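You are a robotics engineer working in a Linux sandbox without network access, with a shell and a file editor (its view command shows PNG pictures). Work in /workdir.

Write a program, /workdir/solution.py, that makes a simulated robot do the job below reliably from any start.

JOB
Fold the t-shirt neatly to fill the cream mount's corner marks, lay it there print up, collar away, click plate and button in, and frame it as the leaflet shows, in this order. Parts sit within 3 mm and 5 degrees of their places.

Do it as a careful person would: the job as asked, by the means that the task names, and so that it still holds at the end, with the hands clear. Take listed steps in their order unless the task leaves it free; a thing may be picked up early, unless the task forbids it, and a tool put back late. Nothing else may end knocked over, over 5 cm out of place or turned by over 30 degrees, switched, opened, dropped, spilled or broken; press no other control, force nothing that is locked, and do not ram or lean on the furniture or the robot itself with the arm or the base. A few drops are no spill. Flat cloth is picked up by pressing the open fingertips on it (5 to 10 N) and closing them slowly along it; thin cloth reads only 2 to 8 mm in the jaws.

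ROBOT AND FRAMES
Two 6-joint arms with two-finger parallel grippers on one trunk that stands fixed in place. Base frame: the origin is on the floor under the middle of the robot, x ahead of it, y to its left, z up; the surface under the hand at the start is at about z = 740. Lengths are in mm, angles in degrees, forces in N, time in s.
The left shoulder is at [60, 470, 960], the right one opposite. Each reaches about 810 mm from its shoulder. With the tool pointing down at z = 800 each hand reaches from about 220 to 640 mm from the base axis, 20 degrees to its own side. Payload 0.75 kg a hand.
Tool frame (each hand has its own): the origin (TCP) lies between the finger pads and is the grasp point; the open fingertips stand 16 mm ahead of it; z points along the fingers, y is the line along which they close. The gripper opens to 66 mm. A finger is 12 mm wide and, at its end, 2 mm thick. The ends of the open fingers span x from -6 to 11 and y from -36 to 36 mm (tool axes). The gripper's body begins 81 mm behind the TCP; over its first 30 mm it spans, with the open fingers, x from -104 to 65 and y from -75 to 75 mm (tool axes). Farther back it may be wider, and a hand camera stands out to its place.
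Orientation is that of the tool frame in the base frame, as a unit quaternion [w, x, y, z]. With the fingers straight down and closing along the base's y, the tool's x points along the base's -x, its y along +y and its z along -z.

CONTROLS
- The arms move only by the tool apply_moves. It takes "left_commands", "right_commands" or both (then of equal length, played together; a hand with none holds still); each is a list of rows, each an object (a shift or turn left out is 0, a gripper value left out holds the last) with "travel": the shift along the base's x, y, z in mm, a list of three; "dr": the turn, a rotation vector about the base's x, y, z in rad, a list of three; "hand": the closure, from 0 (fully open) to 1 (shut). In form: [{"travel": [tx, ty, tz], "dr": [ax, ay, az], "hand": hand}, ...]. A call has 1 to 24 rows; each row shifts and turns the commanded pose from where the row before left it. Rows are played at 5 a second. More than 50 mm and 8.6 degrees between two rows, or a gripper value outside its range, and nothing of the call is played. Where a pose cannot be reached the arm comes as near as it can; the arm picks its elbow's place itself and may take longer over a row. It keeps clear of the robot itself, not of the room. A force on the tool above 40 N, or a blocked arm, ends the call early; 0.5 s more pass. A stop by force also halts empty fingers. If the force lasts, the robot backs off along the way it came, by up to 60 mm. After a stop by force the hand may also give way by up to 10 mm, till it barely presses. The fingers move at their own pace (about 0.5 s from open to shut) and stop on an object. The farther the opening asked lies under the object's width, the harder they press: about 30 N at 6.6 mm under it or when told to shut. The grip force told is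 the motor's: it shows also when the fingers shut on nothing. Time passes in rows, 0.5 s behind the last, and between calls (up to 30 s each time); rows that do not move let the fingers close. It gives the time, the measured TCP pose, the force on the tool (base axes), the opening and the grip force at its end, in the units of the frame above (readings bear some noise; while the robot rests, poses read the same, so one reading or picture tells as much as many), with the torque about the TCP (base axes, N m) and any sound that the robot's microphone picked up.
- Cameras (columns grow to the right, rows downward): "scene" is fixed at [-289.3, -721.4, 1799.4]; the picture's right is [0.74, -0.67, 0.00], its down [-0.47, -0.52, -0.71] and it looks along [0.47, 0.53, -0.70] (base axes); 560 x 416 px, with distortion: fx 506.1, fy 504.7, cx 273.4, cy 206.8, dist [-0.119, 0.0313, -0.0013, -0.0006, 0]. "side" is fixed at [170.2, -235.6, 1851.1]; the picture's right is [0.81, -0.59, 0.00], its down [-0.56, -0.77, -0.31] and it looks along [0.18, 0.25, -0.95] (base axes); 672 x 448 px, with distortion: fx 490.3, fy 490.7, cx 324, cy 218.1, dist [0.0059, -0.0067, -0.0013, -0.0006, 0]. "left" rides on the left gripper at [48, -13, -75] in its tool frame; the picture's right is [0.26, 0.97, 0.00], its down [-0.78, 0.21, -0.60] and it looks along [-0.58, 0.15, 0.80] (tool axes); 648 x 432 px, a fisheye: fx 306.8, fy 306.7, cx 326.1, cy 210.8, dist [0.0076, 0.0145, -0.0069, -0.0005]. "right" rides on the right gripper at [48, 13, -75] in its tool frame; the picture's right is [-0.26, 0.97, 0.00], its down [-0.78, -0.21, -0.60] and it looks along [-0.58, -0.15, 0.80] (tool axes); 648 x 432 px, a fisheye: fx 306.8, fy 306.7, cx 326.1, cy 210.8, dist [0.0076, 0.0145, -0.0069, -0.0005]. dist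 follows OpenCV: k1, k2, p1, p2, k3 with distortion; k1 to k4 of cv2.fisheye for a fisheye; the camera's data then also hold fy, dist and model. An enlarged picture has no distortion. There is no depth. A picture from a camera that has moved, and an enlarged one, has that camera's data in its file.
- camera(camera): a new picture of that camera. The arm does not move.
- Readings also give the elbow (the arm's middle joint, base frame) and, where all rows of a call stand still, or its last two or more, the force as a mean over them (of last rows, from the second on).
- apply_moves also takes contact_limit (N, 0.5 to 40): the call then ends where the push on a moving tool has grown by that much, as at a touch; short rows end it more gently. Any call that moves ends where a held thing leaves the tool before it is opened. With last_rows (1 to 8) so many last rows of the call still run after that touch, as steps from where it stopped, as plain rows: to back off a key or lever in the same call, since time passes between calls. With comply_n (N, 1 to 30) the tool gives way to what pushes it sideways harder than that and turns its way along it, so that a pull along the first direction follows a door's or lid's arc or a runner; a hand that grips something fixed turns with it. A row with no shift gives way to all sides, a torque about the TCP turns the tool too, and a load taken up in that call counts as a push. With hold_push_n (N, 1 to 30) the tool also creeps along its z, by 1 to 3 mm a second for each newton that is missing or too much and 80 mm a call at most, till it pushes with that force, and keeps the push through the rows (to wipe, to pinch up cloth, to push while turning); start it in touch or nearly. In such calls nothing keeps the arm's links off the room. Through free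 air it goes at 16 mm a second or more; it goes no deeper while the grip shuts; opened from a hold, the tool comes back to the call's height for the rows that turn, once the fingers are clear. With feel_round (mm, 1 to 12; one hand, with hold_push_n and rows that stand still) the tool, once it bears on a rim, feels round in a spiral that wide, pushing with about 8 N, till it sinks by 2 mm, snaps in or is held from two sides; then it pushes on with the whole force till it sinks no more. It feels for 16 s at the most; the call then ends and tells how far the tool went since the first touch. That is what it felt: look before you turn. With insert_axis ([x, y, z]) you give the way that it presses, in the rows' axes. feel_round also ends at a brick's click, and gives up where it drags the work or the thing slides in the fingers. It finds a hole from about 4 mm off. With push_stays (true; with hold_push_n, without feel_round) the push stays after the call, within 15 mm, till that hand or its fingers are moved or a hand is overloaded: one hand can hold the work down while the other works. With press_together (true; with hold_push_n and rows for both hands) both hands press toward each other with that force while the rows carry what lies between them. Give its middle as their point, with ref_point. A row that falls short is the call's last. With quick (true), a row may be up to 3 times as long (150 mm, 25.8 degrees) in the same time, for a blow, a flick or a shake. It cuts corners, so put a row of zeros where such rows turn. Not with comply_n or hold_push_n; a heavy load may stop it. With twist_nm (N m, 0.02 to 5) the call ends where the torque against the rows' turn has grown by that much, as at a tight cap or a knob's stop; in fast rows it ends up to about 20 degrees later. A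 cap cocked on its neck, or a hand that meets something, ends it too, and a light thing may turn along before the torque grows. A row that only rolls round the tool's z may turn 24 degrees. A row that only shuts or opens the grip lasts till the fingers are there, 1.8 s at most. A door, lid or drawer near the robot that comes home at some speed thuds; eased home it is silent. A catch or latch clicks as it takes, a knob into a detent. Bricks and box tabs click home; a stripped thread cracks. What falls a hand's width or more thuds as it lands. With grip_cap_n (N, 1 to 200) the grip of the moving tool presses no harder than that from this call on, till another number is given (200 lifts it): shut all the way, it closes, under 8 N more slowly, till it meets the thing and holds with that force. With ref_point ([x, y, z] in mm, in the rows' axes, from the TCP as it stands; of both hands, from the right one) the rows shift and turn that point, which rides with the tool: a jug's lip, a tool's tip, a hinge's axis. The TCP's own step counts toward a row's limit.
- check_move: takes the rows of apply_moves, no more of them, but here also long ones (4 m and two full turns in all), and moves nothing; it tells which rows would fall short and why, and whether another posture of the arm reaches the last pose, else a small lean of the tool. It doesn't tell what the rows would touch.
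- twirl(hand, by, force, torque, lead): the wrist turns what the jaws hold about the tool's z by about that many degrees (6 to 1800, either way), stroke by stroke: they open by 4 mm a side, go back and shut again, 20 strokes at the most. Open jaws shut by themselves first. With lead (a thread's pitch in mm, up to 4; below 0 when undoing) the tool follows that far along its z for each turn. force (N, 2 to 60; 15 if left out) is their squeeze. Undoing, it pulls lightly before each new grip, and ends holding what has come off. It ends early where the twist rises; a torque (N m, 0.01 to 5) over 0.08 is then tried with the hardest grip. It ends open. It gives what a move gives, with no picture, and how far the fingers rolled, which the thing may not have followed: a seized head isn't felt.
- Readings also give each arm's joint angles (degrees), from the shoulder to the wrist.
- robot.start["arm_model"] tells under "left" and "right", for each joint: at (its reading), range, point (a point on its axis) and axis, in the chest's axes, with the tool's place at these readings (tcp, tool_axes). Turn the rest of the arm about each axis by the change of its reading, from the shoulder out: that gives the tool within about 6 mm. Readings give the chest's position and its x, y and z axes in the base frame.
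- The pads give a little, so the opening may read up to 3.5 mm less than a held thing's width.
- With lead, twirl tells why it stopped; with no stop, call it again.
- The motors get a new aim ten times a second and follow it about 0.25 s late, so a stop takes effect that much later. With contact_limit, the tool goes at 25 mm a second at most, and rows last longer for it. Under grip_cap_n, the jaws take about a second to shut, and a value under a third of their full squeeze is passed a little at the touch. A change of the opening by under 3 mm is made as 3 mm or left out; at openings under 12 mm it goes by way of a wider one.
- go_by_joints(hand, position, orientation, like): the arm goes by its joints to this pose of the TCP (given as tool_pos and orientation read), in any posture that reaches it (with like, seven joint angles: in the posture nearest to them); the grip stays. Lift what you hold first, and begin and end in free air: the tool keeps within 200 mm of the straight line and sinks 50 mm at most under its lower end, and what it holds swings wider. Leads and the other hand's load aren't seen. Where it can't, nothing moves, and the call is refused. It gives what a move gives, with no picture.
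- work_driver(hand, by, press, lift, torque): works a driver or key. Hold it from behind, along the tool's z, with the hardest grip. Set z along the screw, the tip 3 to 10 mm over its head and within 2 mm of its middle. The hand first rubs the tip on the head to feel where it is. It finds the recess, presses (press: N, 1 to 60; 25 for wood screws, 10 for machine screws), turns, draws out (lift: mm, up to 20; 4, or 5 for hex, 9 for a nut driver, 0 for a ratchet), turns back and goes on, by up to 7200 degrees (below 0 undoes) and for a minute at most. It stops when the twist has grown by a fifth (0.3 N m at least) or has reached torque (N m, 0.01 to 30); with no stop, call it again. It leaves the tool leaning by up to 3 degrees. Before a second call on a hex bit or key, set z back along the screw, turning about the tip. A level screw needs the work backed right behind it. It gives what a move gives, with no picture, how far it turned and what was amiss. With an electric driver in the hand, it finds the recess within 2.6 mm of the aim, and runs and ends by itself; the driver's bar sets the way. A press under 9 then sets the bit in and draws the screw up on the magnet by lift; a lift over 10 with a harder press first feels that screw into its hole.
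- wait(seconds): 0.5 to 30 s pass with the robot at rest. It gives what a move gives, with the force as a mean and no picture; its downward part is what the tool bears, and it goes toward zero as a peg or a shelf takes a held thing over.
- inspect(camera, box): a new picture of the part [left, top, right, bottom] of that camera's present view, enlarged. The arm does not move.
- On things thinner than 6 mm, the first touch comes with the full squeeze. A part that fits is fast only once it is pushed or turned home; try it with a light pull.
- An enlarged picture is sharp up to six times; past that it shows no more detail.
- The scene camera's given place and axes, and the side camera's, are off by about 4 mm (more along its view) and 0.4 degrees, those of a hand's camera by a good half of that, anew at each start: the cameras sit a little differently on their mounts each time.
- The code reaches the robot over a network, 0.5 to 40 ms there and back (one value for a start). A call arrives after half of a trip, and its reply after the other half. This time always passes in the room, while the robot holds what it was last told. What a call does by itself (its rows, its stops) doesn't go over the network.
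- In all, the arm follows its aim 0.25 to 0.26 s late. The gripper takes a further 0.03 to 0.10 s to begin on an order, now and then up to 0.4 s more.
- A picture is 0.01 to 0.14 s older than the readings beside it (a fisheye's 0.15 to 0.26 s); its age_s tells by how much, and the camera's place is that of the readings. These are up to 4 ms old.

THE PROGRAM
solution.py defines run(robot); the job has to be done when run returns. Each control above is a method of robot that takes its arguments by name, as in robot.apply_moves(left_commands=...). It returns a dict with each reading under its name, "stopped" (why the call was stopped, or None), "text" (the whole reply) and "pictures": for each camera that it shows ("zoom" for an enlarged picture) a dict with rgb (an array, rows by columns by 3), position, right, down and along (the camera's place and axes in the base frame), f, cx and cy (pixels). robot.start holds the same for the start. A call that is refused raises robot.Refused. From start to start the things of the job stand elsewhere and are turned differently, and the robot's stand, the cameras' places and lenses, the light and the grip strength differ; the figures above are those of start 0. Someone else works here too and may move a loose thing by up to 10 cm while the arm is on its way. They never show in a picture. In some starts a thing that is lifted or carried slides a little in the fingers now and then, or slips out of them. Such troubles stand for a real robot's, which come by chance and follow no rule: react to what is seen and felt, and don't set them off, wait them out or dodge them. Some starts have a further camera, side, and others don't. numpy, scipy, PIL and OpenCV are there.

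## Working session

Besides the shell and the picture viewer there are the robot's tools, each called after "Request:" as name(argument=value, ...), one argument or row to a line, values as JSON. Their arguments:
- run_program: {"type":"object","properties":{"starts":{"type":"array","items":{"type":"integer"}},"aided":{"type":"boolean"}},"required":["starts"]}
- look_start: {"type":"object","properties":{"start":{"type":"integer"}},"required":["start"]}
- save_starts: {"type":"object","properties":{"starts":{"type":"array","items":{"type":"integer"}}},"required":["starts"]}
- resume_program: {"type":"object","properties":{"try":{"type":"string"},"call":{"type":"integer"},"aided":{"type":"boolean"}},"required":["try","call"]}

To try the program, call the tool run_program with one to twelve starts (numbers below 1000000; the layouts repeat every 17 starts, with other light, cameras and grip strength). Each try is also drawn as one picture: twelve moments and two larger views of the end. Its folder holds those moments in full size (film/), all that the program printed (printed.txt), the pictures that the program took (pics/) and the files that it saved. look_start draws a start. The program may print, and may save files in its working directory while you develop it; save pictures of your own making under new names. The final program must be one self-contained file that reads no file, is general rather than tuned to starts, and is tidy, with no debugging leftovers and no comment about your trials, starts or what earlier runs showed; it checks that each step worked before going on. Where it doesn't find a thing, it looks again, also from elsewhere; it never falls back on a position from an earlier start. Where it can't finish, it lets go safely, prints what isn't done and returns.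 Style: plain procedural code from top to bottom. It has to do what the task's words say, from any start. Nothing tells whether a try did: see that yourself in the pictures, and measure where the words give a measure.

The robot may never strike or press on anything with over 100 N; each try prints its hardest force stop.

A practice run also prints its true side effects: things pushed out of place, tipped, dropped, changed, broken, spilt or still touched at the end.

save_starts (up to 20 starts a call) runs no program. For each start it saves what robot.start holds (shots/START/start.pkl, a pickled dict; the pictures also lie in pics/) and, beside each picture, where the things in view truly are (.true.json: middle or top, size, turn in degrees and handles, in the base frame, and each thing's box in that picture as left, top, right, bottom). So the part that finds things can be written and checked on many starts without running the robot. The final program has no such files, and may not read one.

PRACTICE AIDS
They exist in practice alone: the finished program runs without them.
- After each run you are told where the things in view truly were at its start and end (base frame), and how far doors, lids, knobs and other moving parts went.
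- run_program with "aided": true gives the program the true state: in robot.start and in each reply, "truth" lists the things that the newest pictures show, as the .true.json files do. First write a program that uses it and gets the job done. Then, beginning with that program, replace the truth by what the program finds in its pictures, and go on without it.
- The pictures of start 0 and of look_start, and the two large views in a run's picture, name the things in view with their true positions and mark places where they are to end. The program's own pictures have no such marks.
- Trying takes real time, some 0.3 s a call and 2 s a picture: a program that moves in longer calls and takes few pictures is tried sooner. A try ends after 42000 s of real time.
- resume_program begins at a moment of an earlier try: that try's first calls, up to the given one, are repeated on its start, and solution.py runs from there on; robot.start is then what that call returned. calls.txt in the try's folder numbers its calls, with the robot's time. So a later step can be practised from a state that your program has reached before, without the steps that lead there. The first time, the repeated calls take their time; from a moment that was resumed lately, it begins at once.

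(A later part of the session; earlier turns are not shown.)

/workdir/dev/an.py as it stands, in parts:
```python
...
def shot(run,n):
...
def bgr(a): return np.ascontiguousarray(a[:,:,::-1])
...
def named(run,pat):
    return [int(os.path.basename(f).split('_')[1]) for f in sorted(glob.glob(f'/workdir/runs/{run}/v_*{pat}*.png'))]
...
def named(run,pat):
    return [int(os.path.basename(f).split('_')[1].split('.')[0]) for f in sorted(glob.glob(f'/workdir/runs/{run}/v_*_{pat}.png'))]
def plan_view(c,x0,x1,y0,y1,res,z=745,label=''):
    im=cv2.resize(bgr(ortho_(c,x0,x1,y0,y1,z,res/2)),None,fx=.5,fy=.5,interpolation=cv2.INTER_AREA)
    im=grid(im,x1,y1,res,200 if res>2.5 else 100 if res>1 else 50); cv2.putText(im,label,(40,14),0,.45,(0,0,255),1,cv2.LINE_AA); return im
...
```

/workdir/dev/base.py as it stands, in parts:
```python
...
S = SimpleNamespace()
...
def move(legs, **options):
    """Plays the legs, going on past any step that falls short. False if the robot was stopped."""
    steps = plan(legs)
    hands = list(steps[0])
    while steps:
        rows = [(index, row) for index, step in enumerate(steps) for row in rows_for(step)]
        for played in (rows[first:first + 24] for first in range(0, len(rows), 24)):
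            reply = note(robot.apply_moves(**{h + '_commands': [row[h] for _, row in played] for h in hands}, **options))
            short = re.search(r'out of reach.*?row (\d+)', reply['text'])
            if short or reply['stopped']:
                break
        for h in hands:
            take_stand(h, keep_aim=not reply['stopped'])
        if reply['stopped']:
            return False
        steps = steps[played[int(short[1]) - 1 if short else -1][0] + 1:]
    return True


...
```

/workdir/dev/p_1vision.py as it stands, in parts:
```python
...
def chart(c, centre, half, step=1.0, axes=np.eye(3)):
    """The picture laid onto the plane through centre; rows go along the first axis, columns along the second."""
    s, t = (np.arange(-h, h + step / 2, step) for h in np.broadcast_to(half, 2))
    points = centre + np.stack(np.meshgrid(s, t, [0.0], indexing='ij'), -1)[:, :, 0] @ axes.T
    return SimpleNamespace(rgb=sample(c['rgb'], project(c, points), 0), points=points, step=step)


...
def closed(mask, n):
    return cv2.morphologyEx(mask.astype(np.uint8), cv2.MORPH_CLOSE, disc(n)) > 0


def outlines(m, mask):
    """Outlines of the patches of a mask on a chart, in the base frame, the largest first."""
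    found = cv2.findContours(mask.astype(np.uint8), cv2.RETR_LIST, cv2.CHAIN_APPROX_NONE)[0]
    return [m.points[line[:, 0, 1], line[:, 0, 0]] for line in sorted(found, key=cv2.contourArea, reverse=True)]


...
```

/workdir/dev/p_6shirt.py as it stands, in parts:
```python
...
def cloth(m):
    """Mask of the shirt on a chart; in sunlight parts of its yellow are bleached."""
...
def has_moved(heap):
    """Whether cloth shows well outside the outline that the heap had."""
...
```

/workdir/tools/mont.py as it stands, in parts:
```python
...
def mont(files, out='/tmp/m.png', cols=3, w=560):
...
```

View /tmp/m.png

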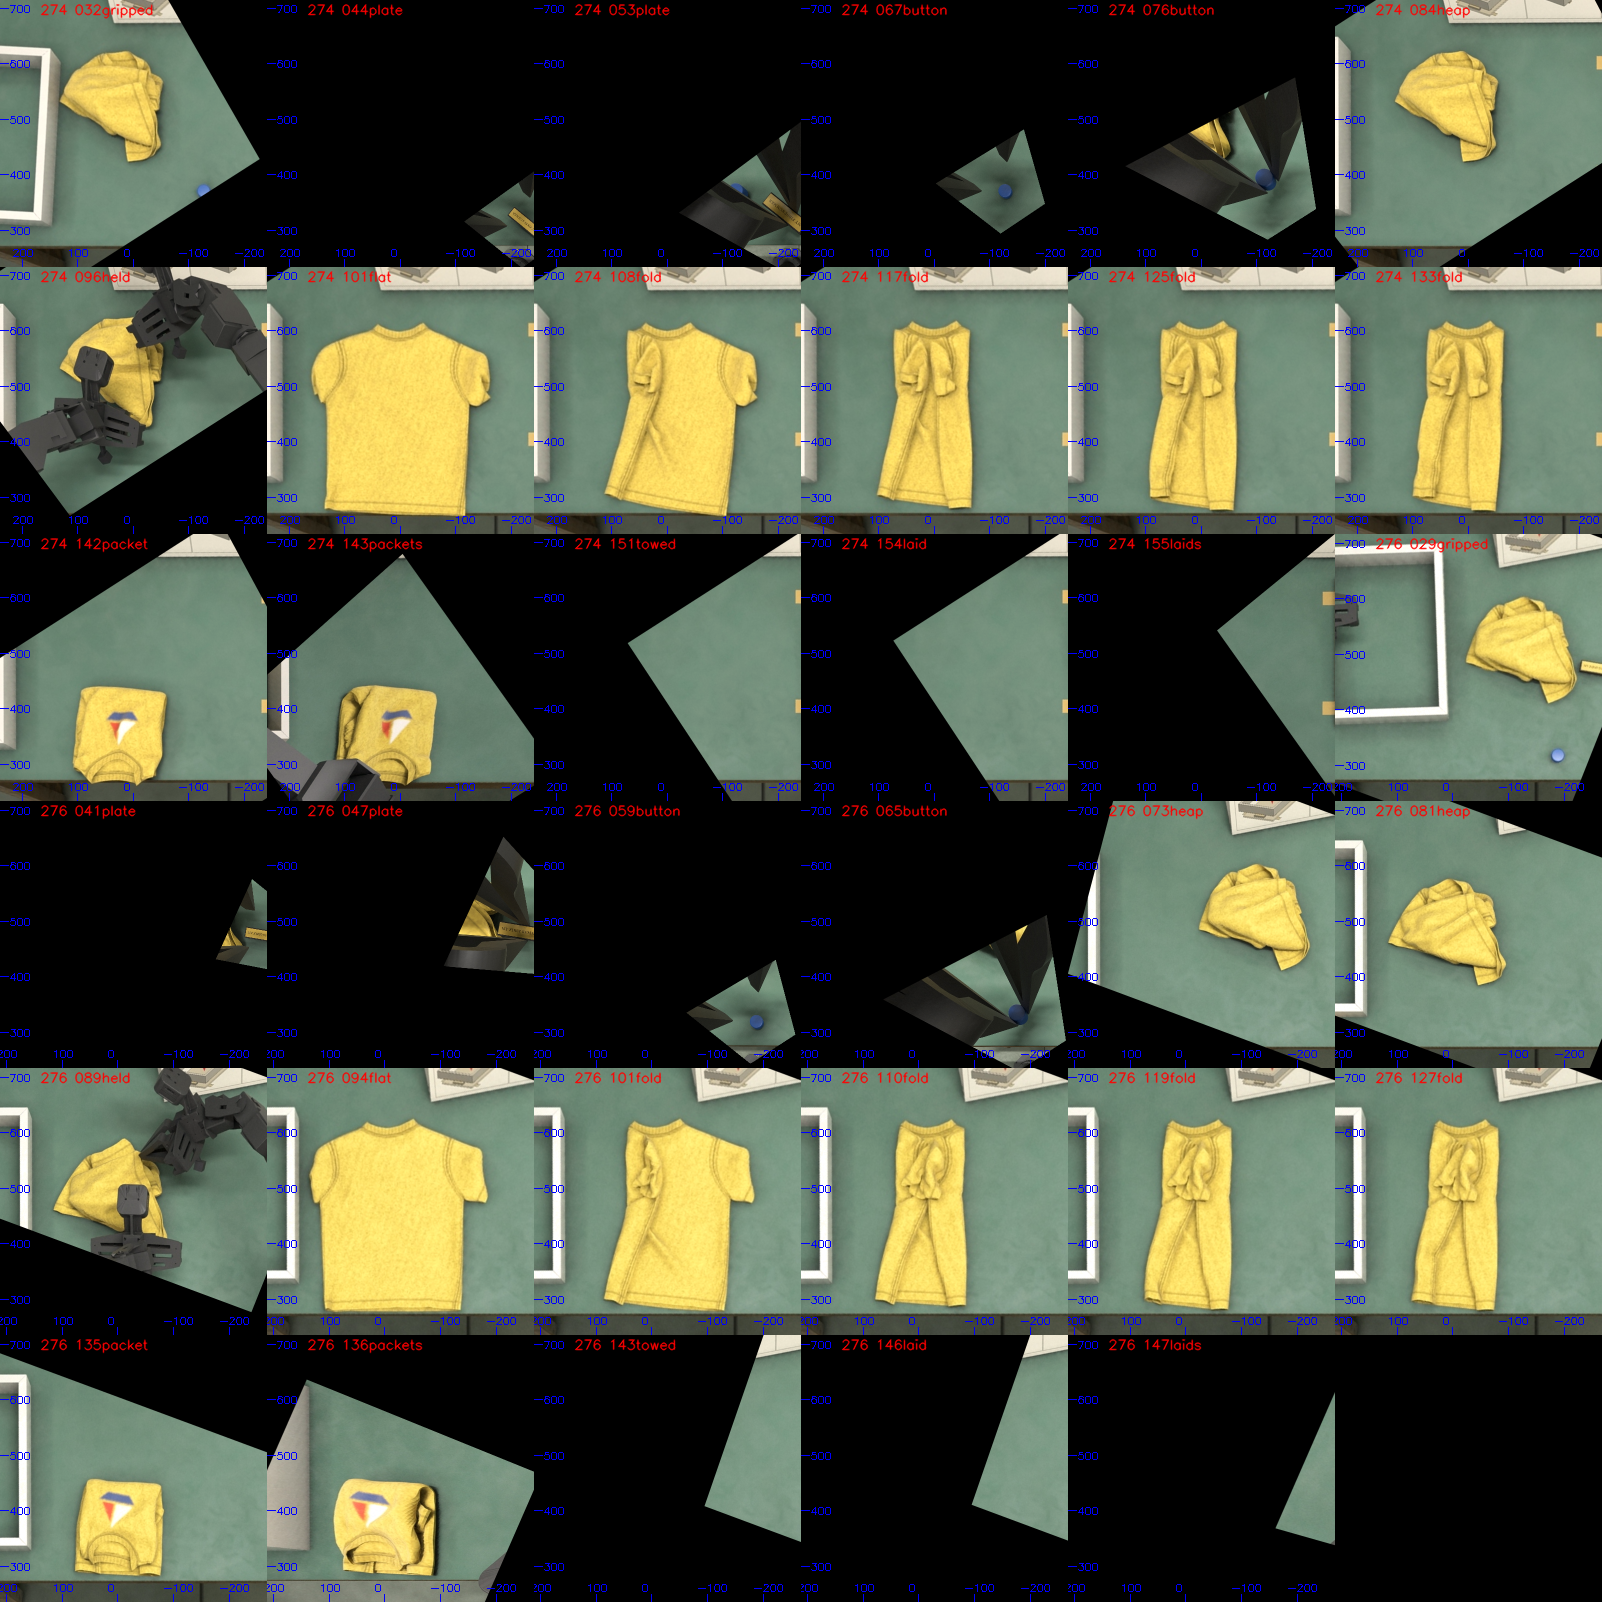

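```bash
cd /workdir; W=150 tools/g 45 '^(heap|moved|pinch|scoop|hem|STUCK|caught)|STOP' '29[34]' | grep -v '^Not'; echo; for r in 038 039 040 041 042 043 044 045; do for d in runs/${r}_*; do l=$(grep -E '^(scoop|caught|flat)' $d/log.txt | sed -E 's/array//g; s/ +/ /g' | awk '/^scoop/{printf "g%s ",$NF} /^flat/{match($0,/[0-9]{5} \[[^]]*\]/); printf "%s", substr($0,RSTART,RLENGTH)}'); [ -n "$l" ] && echo "${d#runs/} $l"; done; done | paste - - | cut -c1-170; tools/v 45 findheap,hasmoved 6 260 293,294
```

```text
== 045_start293
heap [ 410.3 -178.8 745. ] 62.3 [-2.7 -5. -5. ] [166.7 0.3 -5. ] [1.3 4.3]
pinch [(left, ([499.3, -51.1, 745.1]), ([4.4, 0.9, 5.9]), 10, 2.6)]
heap [385.2 -31.7 745. ] 62.2 [-8.6 -9. -5. ] [174.9 8.1 -5. ] [2.4 6.3]
moved 136
heap [385.2 -31.8 745. ] 62.3 [-8.3 -8.8 -5. ] [175.2 8.3 -5. ] [2.5 6.4]
moved 136
heap [385.1 -31.5 745. ] 62.3 [-8.5 -9.1 -5. ] [174.6 8.1 -5. ] [2.5 6.3]
moved 135
== 045_start294
heap [ 389.6 -107.5 745. ] 77.1 [-2.5 -2. -5. ] [174.9 0.6 -5. ] [1.3 4.9]
pinch [(left, ([441.1, 47.7, 741. ]), ([-2. , -2.1, 2.6]), 13, 4.2)]
heap [355.8 0.7 745. ] 70.4 [-5.5 -3.2 -5. ] [178.4 4. -5. ] [1.3 4.8]
moved 114
heap [355.6 0.6 745. ] 70.3 [-4.8 -2.9 -5. ] [178.1 4.2 -5. ] [1.3 4.8]
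moved 114
heap [355.7 0.7 745. ] 70.3 [-5.6 -3.2 -5. ] [178.3 4.1 -5. ] [1.3 4.8]
moved 115

038_start272 g-2.5] 88591 [ 1.5 5.1 14.5]	038_start273 g5.9] 
038_start274 g4.8] 89122 [ 1.8 5.3 12.7]	038_start275 g-3.4] 
038_start276 g0.8] 88287 [ 2.1 6.8 14. ]	038_start278 g3.6] g5.2] g] 
038_start279 g5.6] 92054 [ 2.1 7.6 22.8]	038_start281 g4.7] 
038_start284 g5.2] 	038_start285 g0.4] 89164 [ 1.5 5.6 10.2]
038_start287 g4.3] 88138 [ 1.5 5.9 12.5]	045_start289 g2.9 88174 [ 2. 4.5 11.6]
045_start290 g2.8 87180 [ 2. 5.3 13.3]	045_start291 g2.2 88951 [ 1.7 4.7 13.7]
045_start292 g2.2 88252 [ 2. 7.2 10.1]	045_start298 g4.2 55690 [ 31.1 77.1 104.2]
045_start301 g2.0 89667 [ 2.5 7.4 17.5]	045_start302 g1.9 88130 [ 2.8 8.2 17.9]
045_start304 g3.2 88948 [ 2.2 8.7 15.9]	
```

View /tmp/m.png

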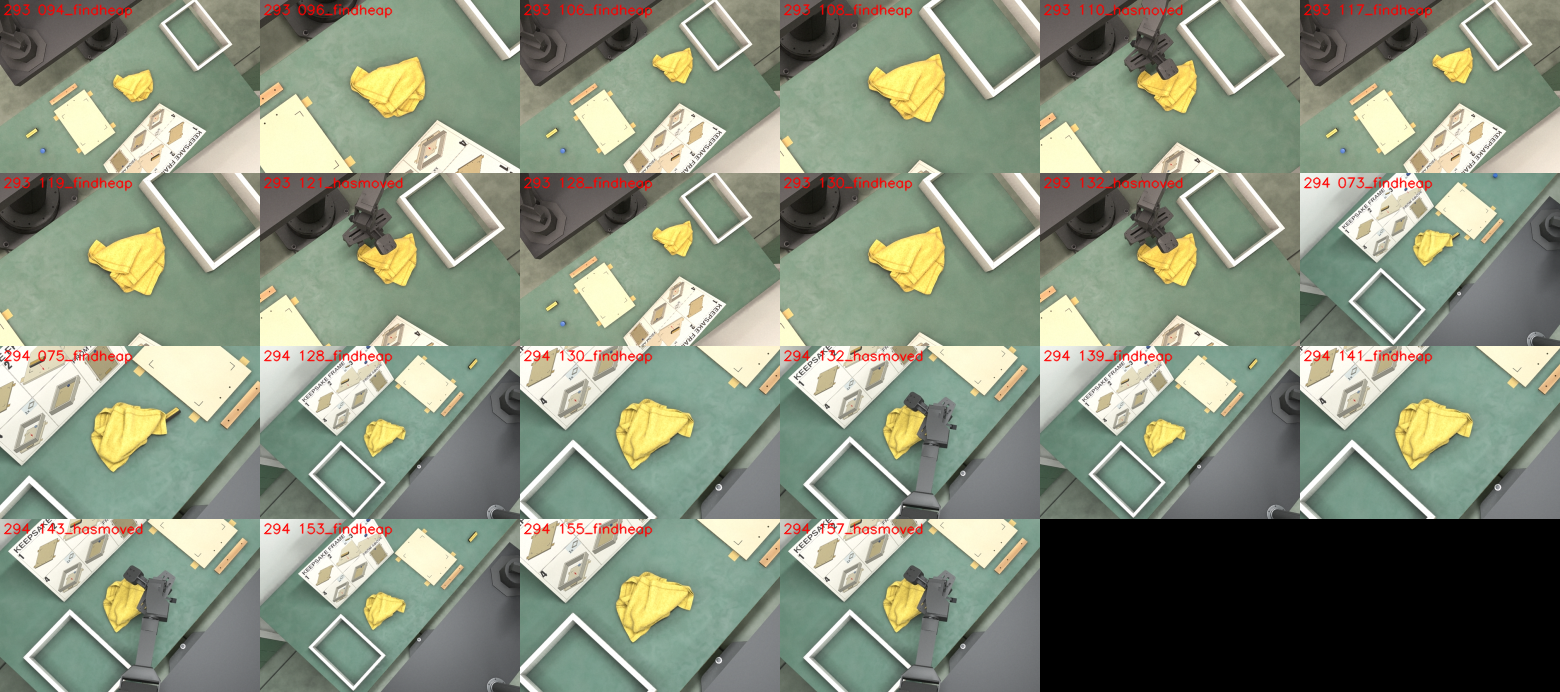

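```bash
cd /workdir; cat > /tmp/a.py <<'E'
exec(open('/workdir/dev/an.py').read())
for run,a,b in (('045_start293',108,110),('045_start294',130,132)):
    c=shot(run,a); m=chart(c,S.watched,170); line=outlines(m,closed(cloth(m),5))[0]
    c=shot(run,b); view=lambda *a:c
    print(has_moved(SimpleNamespace(line=line)))
E
python3 /tmp/a.py; grep -ohE "STOP .*" runs/*/log.txt | sed -E 's/[0-9.-]+/N/g' | cut -c1-110 | sort | uniq -c | sort -rn | head; echo; grep -E "STOP.*(left the|slip|lost|leaves)" runs/*/log.txt | sed -E "s/apply_moves//; s/_commands//g; s/'//g; s/real [^ ]*//; s/ \[\"?(stopped|the).*STOP/ STOP/; s/runs.//; s/.log.txt//" | cut -c1-200
```

```text
moved 0
False
moved 0
False
     32 STOP stopped in row N (right hand): the force on the tool passed its limit at N N (the readings are from after
      8 STOP stopped in row N (left hand): the force on the tool passed its limit at N N (the readings are from after 
      7 STOP stopped in row N (right hand): the held thing left the tool; the commanded pose is now the measured one
      6 STOP stopped in row N (left hand): the held thing left the tool; the commanded pose is now the measured one
      3 STOP stopped in row N (left hand): the arm was blocked (hand on the other arm); the commanded pose is now the 
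      1 STOP stopped in row N (right hand): the force on the tool changed by as much as was asked; the commanded pose 
      1 STOP stopped in row N (right hand): it sank and bears again, or is held from two sides; the commanded pose is 

011_start188:#34  {left: 18, right: 18}  t=103.2 | l [568.4, 103.4, 804.3] F[-3.3, 3.5, 0.0] gap 0.0 | r [569.4, -57.7, 799.5] F[-0.4, 0.2, 0.3] gap 2.5 STOP stopped in row 4 (left hand): the held thi
011_start86:#20  {right: 7, hold_push_n: 7}  t=69.2 | r [552.6, -141.7, 766.9] F[-0.7, 0.4, 0.7] gap 22.1 STOP stopped in row 3 (right hand): the held thing left the tool; the commanded pose is now th
011_start86:#27  {left: 7, hold_push_n: 7}  t=84.5 | l [327.4, 75.2, 760.1] F[0.5, -0.8, 2.7] gap 26.5 STOP stopped in row 2 (left hand): the held thing left the tool; the commanded pose is now the me
021_start188:#37  {left: 18, right: 18}  t=104.5 | l [446.5, 79.0, 889.7] F[0.2, -0.3, -0.3] gap 0.0 | r [450.4, -38.3, 886.4] F[2.4, 1.3, 0.2] gap 1.8 STOP stopped in row 10 (left hand): the held thi
034_start239:#67  {left: 10, right: 10, hold_push_n: 7, insert_axis: [0, 0, -1]}  t=94.3 | l [539, 175, 744] e[3.7, -3.9, 9.4] F[4, -2, 2] g15.4 | r [317, 176, 748] e[5.9, 9.5, 13.0] F[2, 6, -1] g15.1
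034_start241:#30  {left: 17}  t=38.3 | l [433, 411, 852] e[3.4, -97.5, -1.7] F[-2, 1, -1] g0.0 STOP stopped in row 5 (left hand): the held thing left the tool; the commanded pose is now the measured o
038_start274:#120  {left: 10}  t=178.7 | l [316, 97, 743] e[-0.7, -1.1, 2.1] F[3, -4, 2] g6.7 STOP stopped in row 7 (left hand): the held thing left the tool; the commanded pose is now the measured on
045_start292:#94  {left: 16, right: 16}  t=143.6 | l [332, 108, 811] e[56.9, -0.5, 49.3] F[-2, 2, -1] g2.2 | r [334, -8, 817] e[57.7, 1.8, 55.0] F[1, 0, 0] g0.0 STOP stopped in row 13 (right hand): th
045_start301:#218  {right: 4}  t=275.0 | r [581, -198, 750] e[-2.3, -0.2, 0.4] F[-5, -1, 1] g0.0 STOP stopped in row 4 (right hand): the held thing left the tool; the commanded pose is now the measure
046_start309:#100  {right: 3, grip_cap_n: 200}  t=137.8 | r [276, -259, 752] e[0.0, 1.5, 0.5] F[2, 2, 1] g0.0 STOP stopped in row 1 (right hand): the held thing left the tool; the commanded pose is no
046_start310:#455  {right: 5}  t=577.0 | r [393, -437, 757] e[-2.0, 5.6, -0.6] F[-5, -2, 5] g8.7 STOP stopped in row 2 (right hand): the held thing left the tool; the commanded pose is now the measure
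046_start320:#329  {right: 4}  t=452.5 | r [399, -454, 807] e[6.8, -33.1, 0.1] F[0, 0, 0] g0.0 STOP stopped in row 4 (right hand): the held thing left the tool; the commanded pose is now the measured 
048_start321:#121  {right: 5}  t=158.9 | r [522, -481, 741] e[0.8, 0.7, -1.0] F[6, 0, -1] g0.0 STOP stopped in row 3 (right hand): the held thing left the tool; the commanded pose is now the measured 
```

```bash
cd /workdir; for d in runs/03[5-8]_* runs/045_*; do l=$(grep -E '^(hem|caught)' $d/log.txt | sed -E 's/array//g; s/ +/ /g; s/\.[0-9]//3g' | tr '\n' ' ' | cut -c1-110); [ -n "$l" ] && echo "${d#runs/} $l"; done; W=200 tools/g 45 '^(air|down|sits|frame)' 302
```

```text
036_start255 hem 2.5 1.7 
036_start256 hem 2.4 2.1 
036_start257 hem 2.3 2.0 
036_start258 hem 2.3 2.3 
036_start261 hem 3.1 0.0 hem 3.1 0.0 hem 3.1 0.0 
036_start264 hem 2.9 0.0 hem 2.9 0.0 hem 2.9 2.1 
036_start267 hem 2.4 1.9 
036_start270 hem 2.7 2.2 
038_start272 hem 2.1 2.7 caught [ 2.3 -3.9 9] [ 48 -3 -79] 
038_start273 hem 2.4 1.0 caught [ 0.5 -9.1 -45] [ 28 11 -41] 
038_start274 hem 2.4 2.9 caught [-4.3 -8.4 3] [ 46 -3 -69] 
038_start275 hem 2.2 0.0 
038_start276 hem 2.3 1.7 caught [-4.1 2.4 -1] [ 44 18 -72] 
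038_start278 hem 4.3 0.0 hem 4.3 0.0 hem 4.3 0.0 
038_start279 hem 2.3 2.0 caught [-4.2 -0.1 -1] [ 49 1 -65] 
038_start281 hem 2.2 0.0 
038_start284 hem 2.5 0.0 
038_start285 hem 2.2 2.7 caught [-2.4 -6.8 1. ] [ 42 14 -74. ] 
038_start287 hem 3.1 2.5 caught [-3.3 -1.4 -3] [ 48 16 -65] 
045_start289 hem 2.6 2.9 caught (([-4. , -7.9, 3.8]), ([ 53. , -7, -69]), ([-7, 5, -8])) 
045_start290 hem 2.5 2.8 caught (([-2.3, -5.2, 5. ]), ([ 53, 7, -69. ]), ([-11. , 4, -8. ])) 
045_start291 hem 2.5 2.2 caught (([-7.4, -4.4, -2]), ([ 53, -6, -64]), ([-16, 3, -7])) 
045_start292 hem 2.5 2.2 caught (([-5.5, 0.2, -0]), ([ 47, 10, -66]), ([-11, 4, -9. ])) 
045_start298 hem 1.6 4.2 caught (([ 1.3, -2.6, 5]), ([ 43, 15, -21]), ([-4, 0, -3])) 
045_start301 hem 2.5 2.0 caught (([-8.2, -0.8, -2]), ([ 44, 9, -65]), ([-13. , 1, -7])) 
045_start302 hem 2.5 1.9 caught (([-1. , -7.7, -1.8]), ([ 50. , 5, -68]), ([-6, 0, -8])) 
045_start304 hem 3.2 3.2 caught (([-4. , -3. , -3.3]), ([ 46. , 12. , -74.3]), ([-2, 2, -6])) 
== 045_start302
frame left [458.9 263.8 788. ] 2.9 0.0
sits [-30.7 628.9 39. ] 0.0 0.4
frame left [426.2 334.5 788. ] 0.4 0.0
sits [-12.3 297.6 39. ] 0.0 -0.3
frame right [444.2 1.8 788. ] -0.4 0.0
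air 50 (([-3. , -1.5, 87.6]), ([-2.6, -1.6, -0.8]), ([-0.4, -0.6, 0.3]))
air 30 (([ 0.6, 0.1, 68.5]), ([0.3, 0.3, 0.2]), ([-0.2, 0.1, -0.3]))
air 16 (([-1. , -1.4, 54.8]), ([-0.6, -0.7, -0.1]), ([0.4, 0.1, 0.4]))
down [ 0.4 -2.8 42.9] [ 0.1 -0.2 -0.2]
down [ 2.3 -3.4 40. ] [-0.1 -0.2 -0.5]
sits [ 0.1 -2.1 44.6] 2.4 -0.0
frame right [ 457. -298.4 793.1] -0.1 2.3
air 50 (([-1.1, 0.3, 86.6]), ([-0.8, 0.3, -1.5]), ([-1.2, -0.7, -0.5]))
air 30 (([ 0.9, -0.1, 68.8]), ([ 0.5, -0.2, -0. ]), ([-0.1, -0.3, 0.3]))
air 16 (([ 0.3, -1.2, 55.5]), ([-0.7, -0.4, 0.4]), ([ 0.6, -0.1, -0.1]))
down [ 1.3 -1.1 46.9] [ 0.1 -0.1 -0.4]
down [ 2. -3.4 37.6] [-0.1 0.1 -0. ]
sits [ 0.5 -2.1 44.3] 2.1 0.0
frame right [ 457.6 -298.4 793.1] 0.1 2.1
air 50 (([ 0.5, -0.1, 88. ]), ([-1. , -0.1, -0.5]), ([-0.7, -0.7, -0. ]))
air 30 (([ 0.9, -0.2, 69.4]), ([ 0. , 0.2, -0.1]), ([ 0.2, -0.2, -0.1]))
air 16 (([ 0.5, -0.6, 56.2]), ([ 0.2, -0.6, 0. ]), ([ 0.1, -0.2, -0.1]))
down [-0.6 -1.3 45.4] [ 0. -0.2 0.2]
down [ 2. -3.1 39.9] [-0.1 -0.2 -0.6]
sits [-0.3 -1.6 45.1] 2.2 -0.3
frame right [ 456.8 -297.9 793.6] -0.4 2.1
air 50 (([-0.6, -0.9, 87.2]), ([-1.6, 0.2, -0.7]), ([-0.5, -0.4, -0.2]))
air 30 (([ 0.1, 0.2, 68.4]), ([-0.3, -0.1, 0.1]), ([-0.2, 0.2, -0.4]))
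air 16 (([-0.9, -0.4, 55.2]), ([-0. , 0.1, 0.3]), ([-0. , 0.1, 0.2]))
down [ 0.9 -3.3 43.2] [ 0.2 0.3 -0.6]
down [ 1.7 -2.8 40. ] [-0. -0.3 -0.1]
sits [ 0. 0.6 46. ] 2.2 -0.4
frame right [ 456.6 -295.8 795.1] -0.4 2.1
air 50 (([ 0.6, -0.8, 86.9]), ([ 0.3, -0.5, 0.5]), ([-0.1, -1. , -0.8]))
air 30 (([-0.4, -0.3, 67.3]), ([ 0.3, -0.1, 0.2]), ([-0.1, 0. , 0. ]))
air 16 (([ 0.9, -0.5, 55.1]), ([-0. , -0.2, 0.2]), ([ 0. , -0.2, -0.1]))
down [ 1.4 -3. 44.7] [-0.1 -0.2 -0.4]
down [ 0.8 -3.4 39.5] [-0.1 0.1 0. ]
sits [ 0.2 1.9 46.5] 2.4 -0.4
frame right [ 456.9 -294.3 795.2] -0.5 2.2
air 50 (([-0.5, -0.3, 90.1]), ([-0.9, -0.1, 0.9]), ([-0. , -0.6, -0.5]))
air 30 (([ 0.1, -0.3, 69.6]), ([ 0. , -0.1, 0. ]), ([-0.1, -0.5, 0.1]))
air 16 (([ 0.2, -0.7, 54.5]), ([ 0.2, -0.2, 0.4]), ([ 0. , 0.1, -0.2]))
down [-0.5 -1.4 43.8] [-0.3 -0.3 0. ]
down [ 1.3 -2.7 41. ] [ 0.1 0.1 -0.4]
sits [ 0.4 0.1 45.6] 2.1 -0.3
frame right [ 457. -296.3 794.6] -0.4 2.0
air 50 (([ 0.1, 0.1, 88.7]), ([-0.2, -0. , -0.2]), ([-0.1, -0.6, -0.2]))
air 30 (([-0.4, -0.2, 67.8]), ([-0.4, -0.3, 0.4]), ([ 0.3, -0. , 0.3]))
air 16 (([ 0.6, 0.2, 53.9]), ([ 0.1, -0.3, 0.3]), ([-0. , -0.1, -0.4]))
down [-0.1 -3.2 43.9] [0.3 0.4 0.3]
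down [ 2.2 -3.2 39.8] [-0.5 -0.1 -0.4]
sits [-0.3 0.3 45.8] 2.1 -0.4
frame right [ 456.6 -296.6 794.5] -0.5 2.0
air 50 (([-0.2, 0.1, 89.4]), ([-1.2, -0.1, 0.1]), ([-0.2, -0.6, -0. ]))
air 30 (([-1.9, 0.1, 68.7]), ([-0.1, 0.1, 0.3]), ([-0.1, 0.5, 0. ]))
air 16 (([-1.8, -0.9, 54.1]), ([-0.3, -0.3, -0.2]), ([ 0.1, 0.4, -0.1]))
down [ 0.8 -2.6 43.4] [-0.1 0.1 -0.3]
down [ 1.4 -2.8 40.6] [-0.1 -0. -0.1]
Not done: set the frame (the frame does not sit round the mount).
```

```bash
cd /workdir; ls runs/045_start302 | tail -8; cat > /tmp/a.py <<'E'
exec(open('/workdir/dev/an.py').read())
run='045_start302'; ims=[]
for pat in ('findframe','findframe2'):
    n=named(run,pat)[-1]; c=shot(run,n); M=S.mount
    ims.append(plan_view(c,M[0]-215,M[0]+190,M[1]-160,M[1]+160,0.5,749,pat))
    print([(t['name'],t.get('centre'),t.get('tilt'),t.get('turn')) for t in c['_truth'] or []])
mont(ims,cols=2,w=640)
E
python3 /tmp/a.py
```

```text
v_914_takeframe.png
v_915_takeframe2.png
v_921_lowerframe.png
v_922_lowerframe2.png
v_927_lowerframe.png
v_928_lowerframe2.png
v_933_lowerframe.png
v_934_lowerframe2.png
[('yellow baby t-shirt', [520.0, -323.0, 762.0], None, None), ('open box frame', [460.0, -297.0, 771.0], 2, None), ('keepsake plate', [341.0, -298.0, 750.0], 0, None), ('keepsake button', [579.0, -298.0, 751.0], 0, None), ('peg holder', [283.0, -303.0, 744.0], 0, None)]
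[('yellow baby t-shirt', [520.0, -323.0, 762.0], None, None), ('open box frame', [460.0, -297.0, 771.0], 2, None), ('keepsake plate', [341.0, -298.0, 750.0], 0, None), ('keepsake button', [579.0, -298.0, 751.0], 0, None), ('peg holder', [283.0, -303.0, 744.0], 0, None)]
```

View /tmp/m.png

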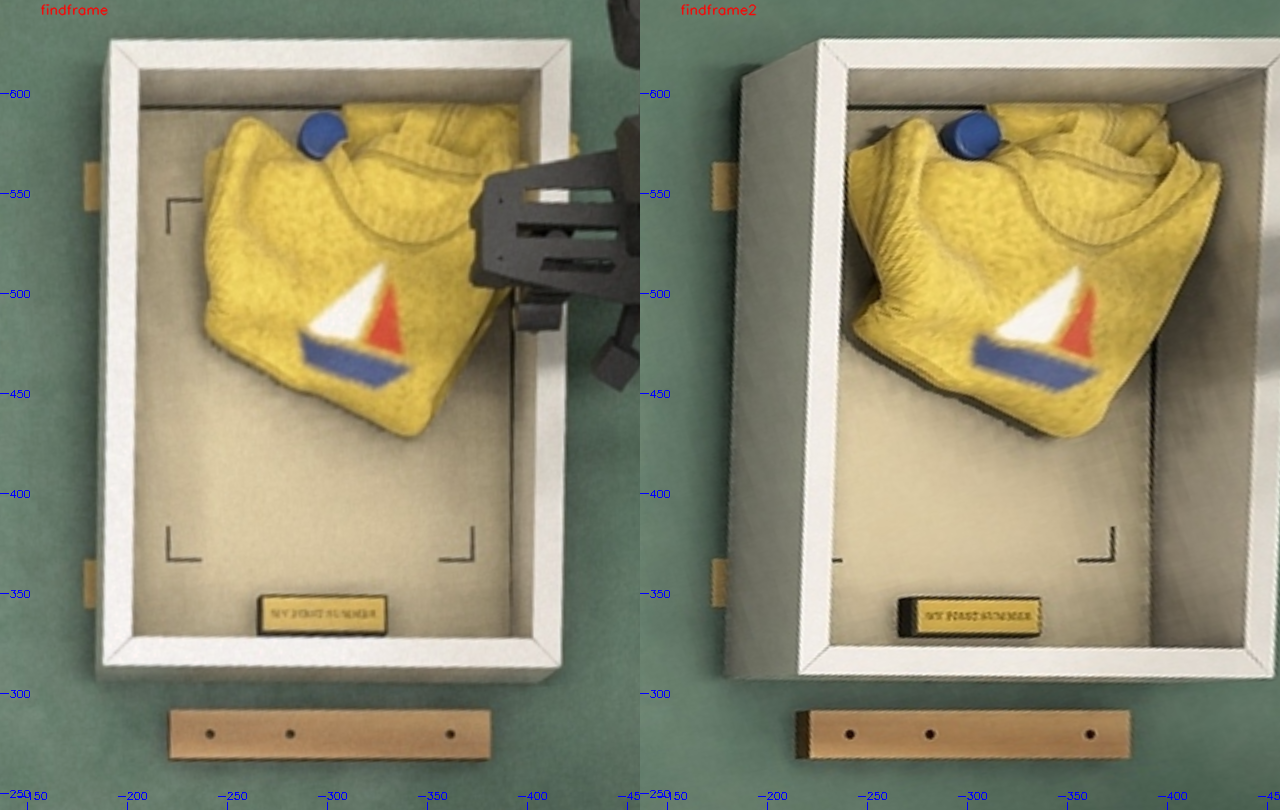

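```bash
cd /workdir; cat > /tmp/a.py <<'E'
import pickle,glob,os,sys
for run in sys.argv[1:]:
  last={}
  print(run)
  for f in sorted(glob.glob(f'/workdir/runs/{run}/shots/*.pkl'),key=lambda f:int(os.path.basename(f)[:-4])):
    d=pickle.load(open(f,'rb')); n=int(os.path.basename(f)[:-4])
    for t in d['truth'] or []:
        k=t['name'].split()[-1]; c=t['centre']
        if k in last and max(abs(a-b) for a,b in zip(c,last[k][0]))>8: print(' ',k,last[k][1],'->',n,last[k][0],c)
        last[k]=(c,n)
E
cp /tmp/a.py tools/moves; python3 tools/moves 045_start302 | grep -v frame | tail -22 | cut -c1-90
```

```text
  plate 165 -> 175 [347.0, -540.0, 747.0] [348.0, -538.0, 781.0]
  plate 176 -> 184 [348.0, -538.0, 781.0] [341.0, -476.0, 775.0]
  t-shirt 186 -> 231 [444.0, -307.0, 762.0] [511.0, -303.0, 763.0]
  plate 186 -> 231 [341.0, -476.0, 775.0] [334.0, -302.0, 756.0]
  plate 239 -> 245 [334.0, -302.0, 756.0] [336.0, -301.0, 783.0]
  plate 245 -> 249 [336.0, -301.0, 783.0] [344.0, -277.0, 766.0]
  plate 251 -> 327 [344.0, -277.0, 766.0] [352.0, -543.0, 760.0]
  plate 328 -> 335 [352.0, -543.0, 760.0] [348.0, -544.0, 747.0]
  plate 340 -> 349 [348.0, -544.0, 747.0] [351.0, -545.0, 781.0]
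  plate 350 -> 358 [351.0, -545.0, 781.0] [341.0, -481.0, 776.0]
  plate 360 -> 399 [341.0, -481.0, 776.0] [341.0, -298.0, 752.0]
  button 413 -> 419 [452.0, -547.0, 749.0] [450.0, -546.0, 799.0]
  button 420 -> 424 [450.0, -546.0, 799.0] [617.0, -285.0, 765.0]
  button 426 -> 500 [617.0, -285.0, 765.0] [451.0, -547.0, 762.0]
  button 501 -> 508 [451.0, -547.0, 762.0] [446.0, -548.0, 748.0]
  button 513 -> 519 [446.0, -548.0, 748.0] [444.0, -549.0, 807.0]
  button 520 -> 524 [444.0, -549.0, 807.0] [625.0, -287.0, 765.0]
  button 526 -> 604 [625.0, -287.0, 765.0] [453.0, -549.0, 759.0]
  button 605 -> 610 [453.0, -549.0, 759.0] [452.0, -548.0, 748.0]
  button 618 -> 626 [452.0, -548.0, 748.0] [452.0, -547.0, 802.0]
  button 627 -> 631 [452.0, -547.0, 802.0] [618.0, -285.0, 767.0]
  button 633 -> 641 [618.0, -285.0, 767.0] [579.0, -298.0, 753.0]
```

```bash
cd /workdir; sed -n '/^#184 /,/^#232 /p' runs/045_start302/log.txt | sed -E "s/apply_moves//; s/_commands//g; s/'//g; s/array//g; s/ +/ /g; s/real [^ ]*//" | cut -c1-120 | awk 'NR<22 || NR%4==0'; cat > /tmp/a.py <<'E'
exec(open('/workdir/dev/an.py').read())
run='045_start302'; ims=[]
for n in sorted(int(os.path.basename(f)[:-4]) for f in glob.glob(f'runs/{run}/shots/*.pkl')):
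    if 183<=n<=232:
        c=shot(run,n); im=cv2.resize(bgr(c['rgb']),(400,266)); cv2.putText(im,str(n),(3,14),0,.5,(0,0,255)); ims.append(im)
mont(ims,cols=4,w=400)
E
python3 /tmp/a.py
```

```text
#184 camera {camera: right} 
#185 inspect {camera: right, box: [138, 11, 436, 307]} 
words 0.45
held plate [ 2.1 -0.2 -4. ] [ 1.8 -0.2 -3.9] [ 0.2 -0. -0.1]
#186 camera {camera: right} 
hole None
#187 {right: 5}  t=254.5 | r [336, -478, 778] e[-2.1, -180.2, 12.4] F[-7, -1, 2] g18.8 ["right hand out of reach, approa
#188 {right: 4}  t=255.5 | r [336, -475, 778] e[-2.1, -177.1, 12.2] F[-7, -2, 2] g18.8 ["right hand out of reach, approa
#189 {right: 4}  t=257.4 | r [337, -299, 768] e[-0.8, -0.7, 1.6] F[-5, -4, 2] g18.8
#190 {right: 1}  t=258.2 | r [341, -297, 768] e[2.6, 1.5, 1.5] F[-1, -1, 2] g18.8
#191 {right: 1}  t=258.9 | r [339, -297, 766] e[1.2, 0.6, -0.0] F[2, 2, 2] g18.8
#192 {right: 1}  t=259.7 | r [339, -298, 766] e[1.1, 0.5, -0.1] F[2, 2, 2] g18.8
#193 {right: 4}  t=261.0 | r [340, -297, 761] e[1.7, 0.7, 5.6] F[-2, 0, 15] g18.8
try [0. 0.] [ 1.7 0.7 -1.4] 0
#194 {right: 2}  t=262.0 | r [340, -297, 761] e[0.8, -0.0, -5.5] F[0, 0, 15] g18.8
#195 {right: 1}  t=262.7 | r [340, -297, 761] e[0.9, -0.0, -5.5] F[-1, -1, 15] g18.8
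#196 {right: 1}  t=263.5 | r [334, -302, 761] e[-5.5, -4.3, -5.3] F[-2, -2, -3] g18.8
#197 {right: 1}  t=264.2 | r [333, -302, 761] e[-6.1, -4.8, -5.0] F[-2, -1, -4] g18.8
#198 {right: 1}  t=264.9 | r [338, -299, 770] e[-0.8, -1.5, 3.7] F[-1, -1, -6] g18.8
#199 {right: 4}  t=266.3 | r [347, -293, 771] e[7.7, 4.6, 15.8] F[0, -1, 3] g18.8
try [1. 0.8] [8.7 5.4 8.8] 0
#202 {right: 1}  t=268.7 | r [335, -300, 764] e[-2.9, -3.2, -2.0] F[-6, -5, 2] g18.8
try [-0.2 1.3] [3.4 5.4 1.4] 0
#209 {right: 1}  t=274.8 | r [333, -298, 773] e[-3.9, -0.9, 7.1] F[7, 5, -4] g18.8
#212 {right: 2}  t=277.8 | r [340, -304, 761] e[2.6, -5.5, -5.4] F[-4, -1, 4] g18.8
#216 {right: 1}  t=280.8 | r [336, -295, 768] e[-1.2, 3.4, 1.9] F[8, 4, -5] g18.8
#219 {right: 1}  t=283.8 | r [340, -309, 761] e[2.1, -9.6, -4.6] F[-6, -3, 3] g18.8
#223 {right: 5}  t=287.9 | r [449, -237, 773] e[110.5, 62.6, 17.8] F[-2, 2, 1] g18.8 [stopped in row 5 (right hand): the
#225 {right: 1}  t=290.8 | r [343, -298, 769] e[3.7, 0.1, 2.5] F[-2, -4, 12] g18.8
#229 {right: 4}  t=294.4 | r [339, -303, 756] e[-0.4, -4.9, 0.9] F[6, -5, 23] g18.8
#232 inspect {camera: right, box: [206, 19, 434, 229]} 
```

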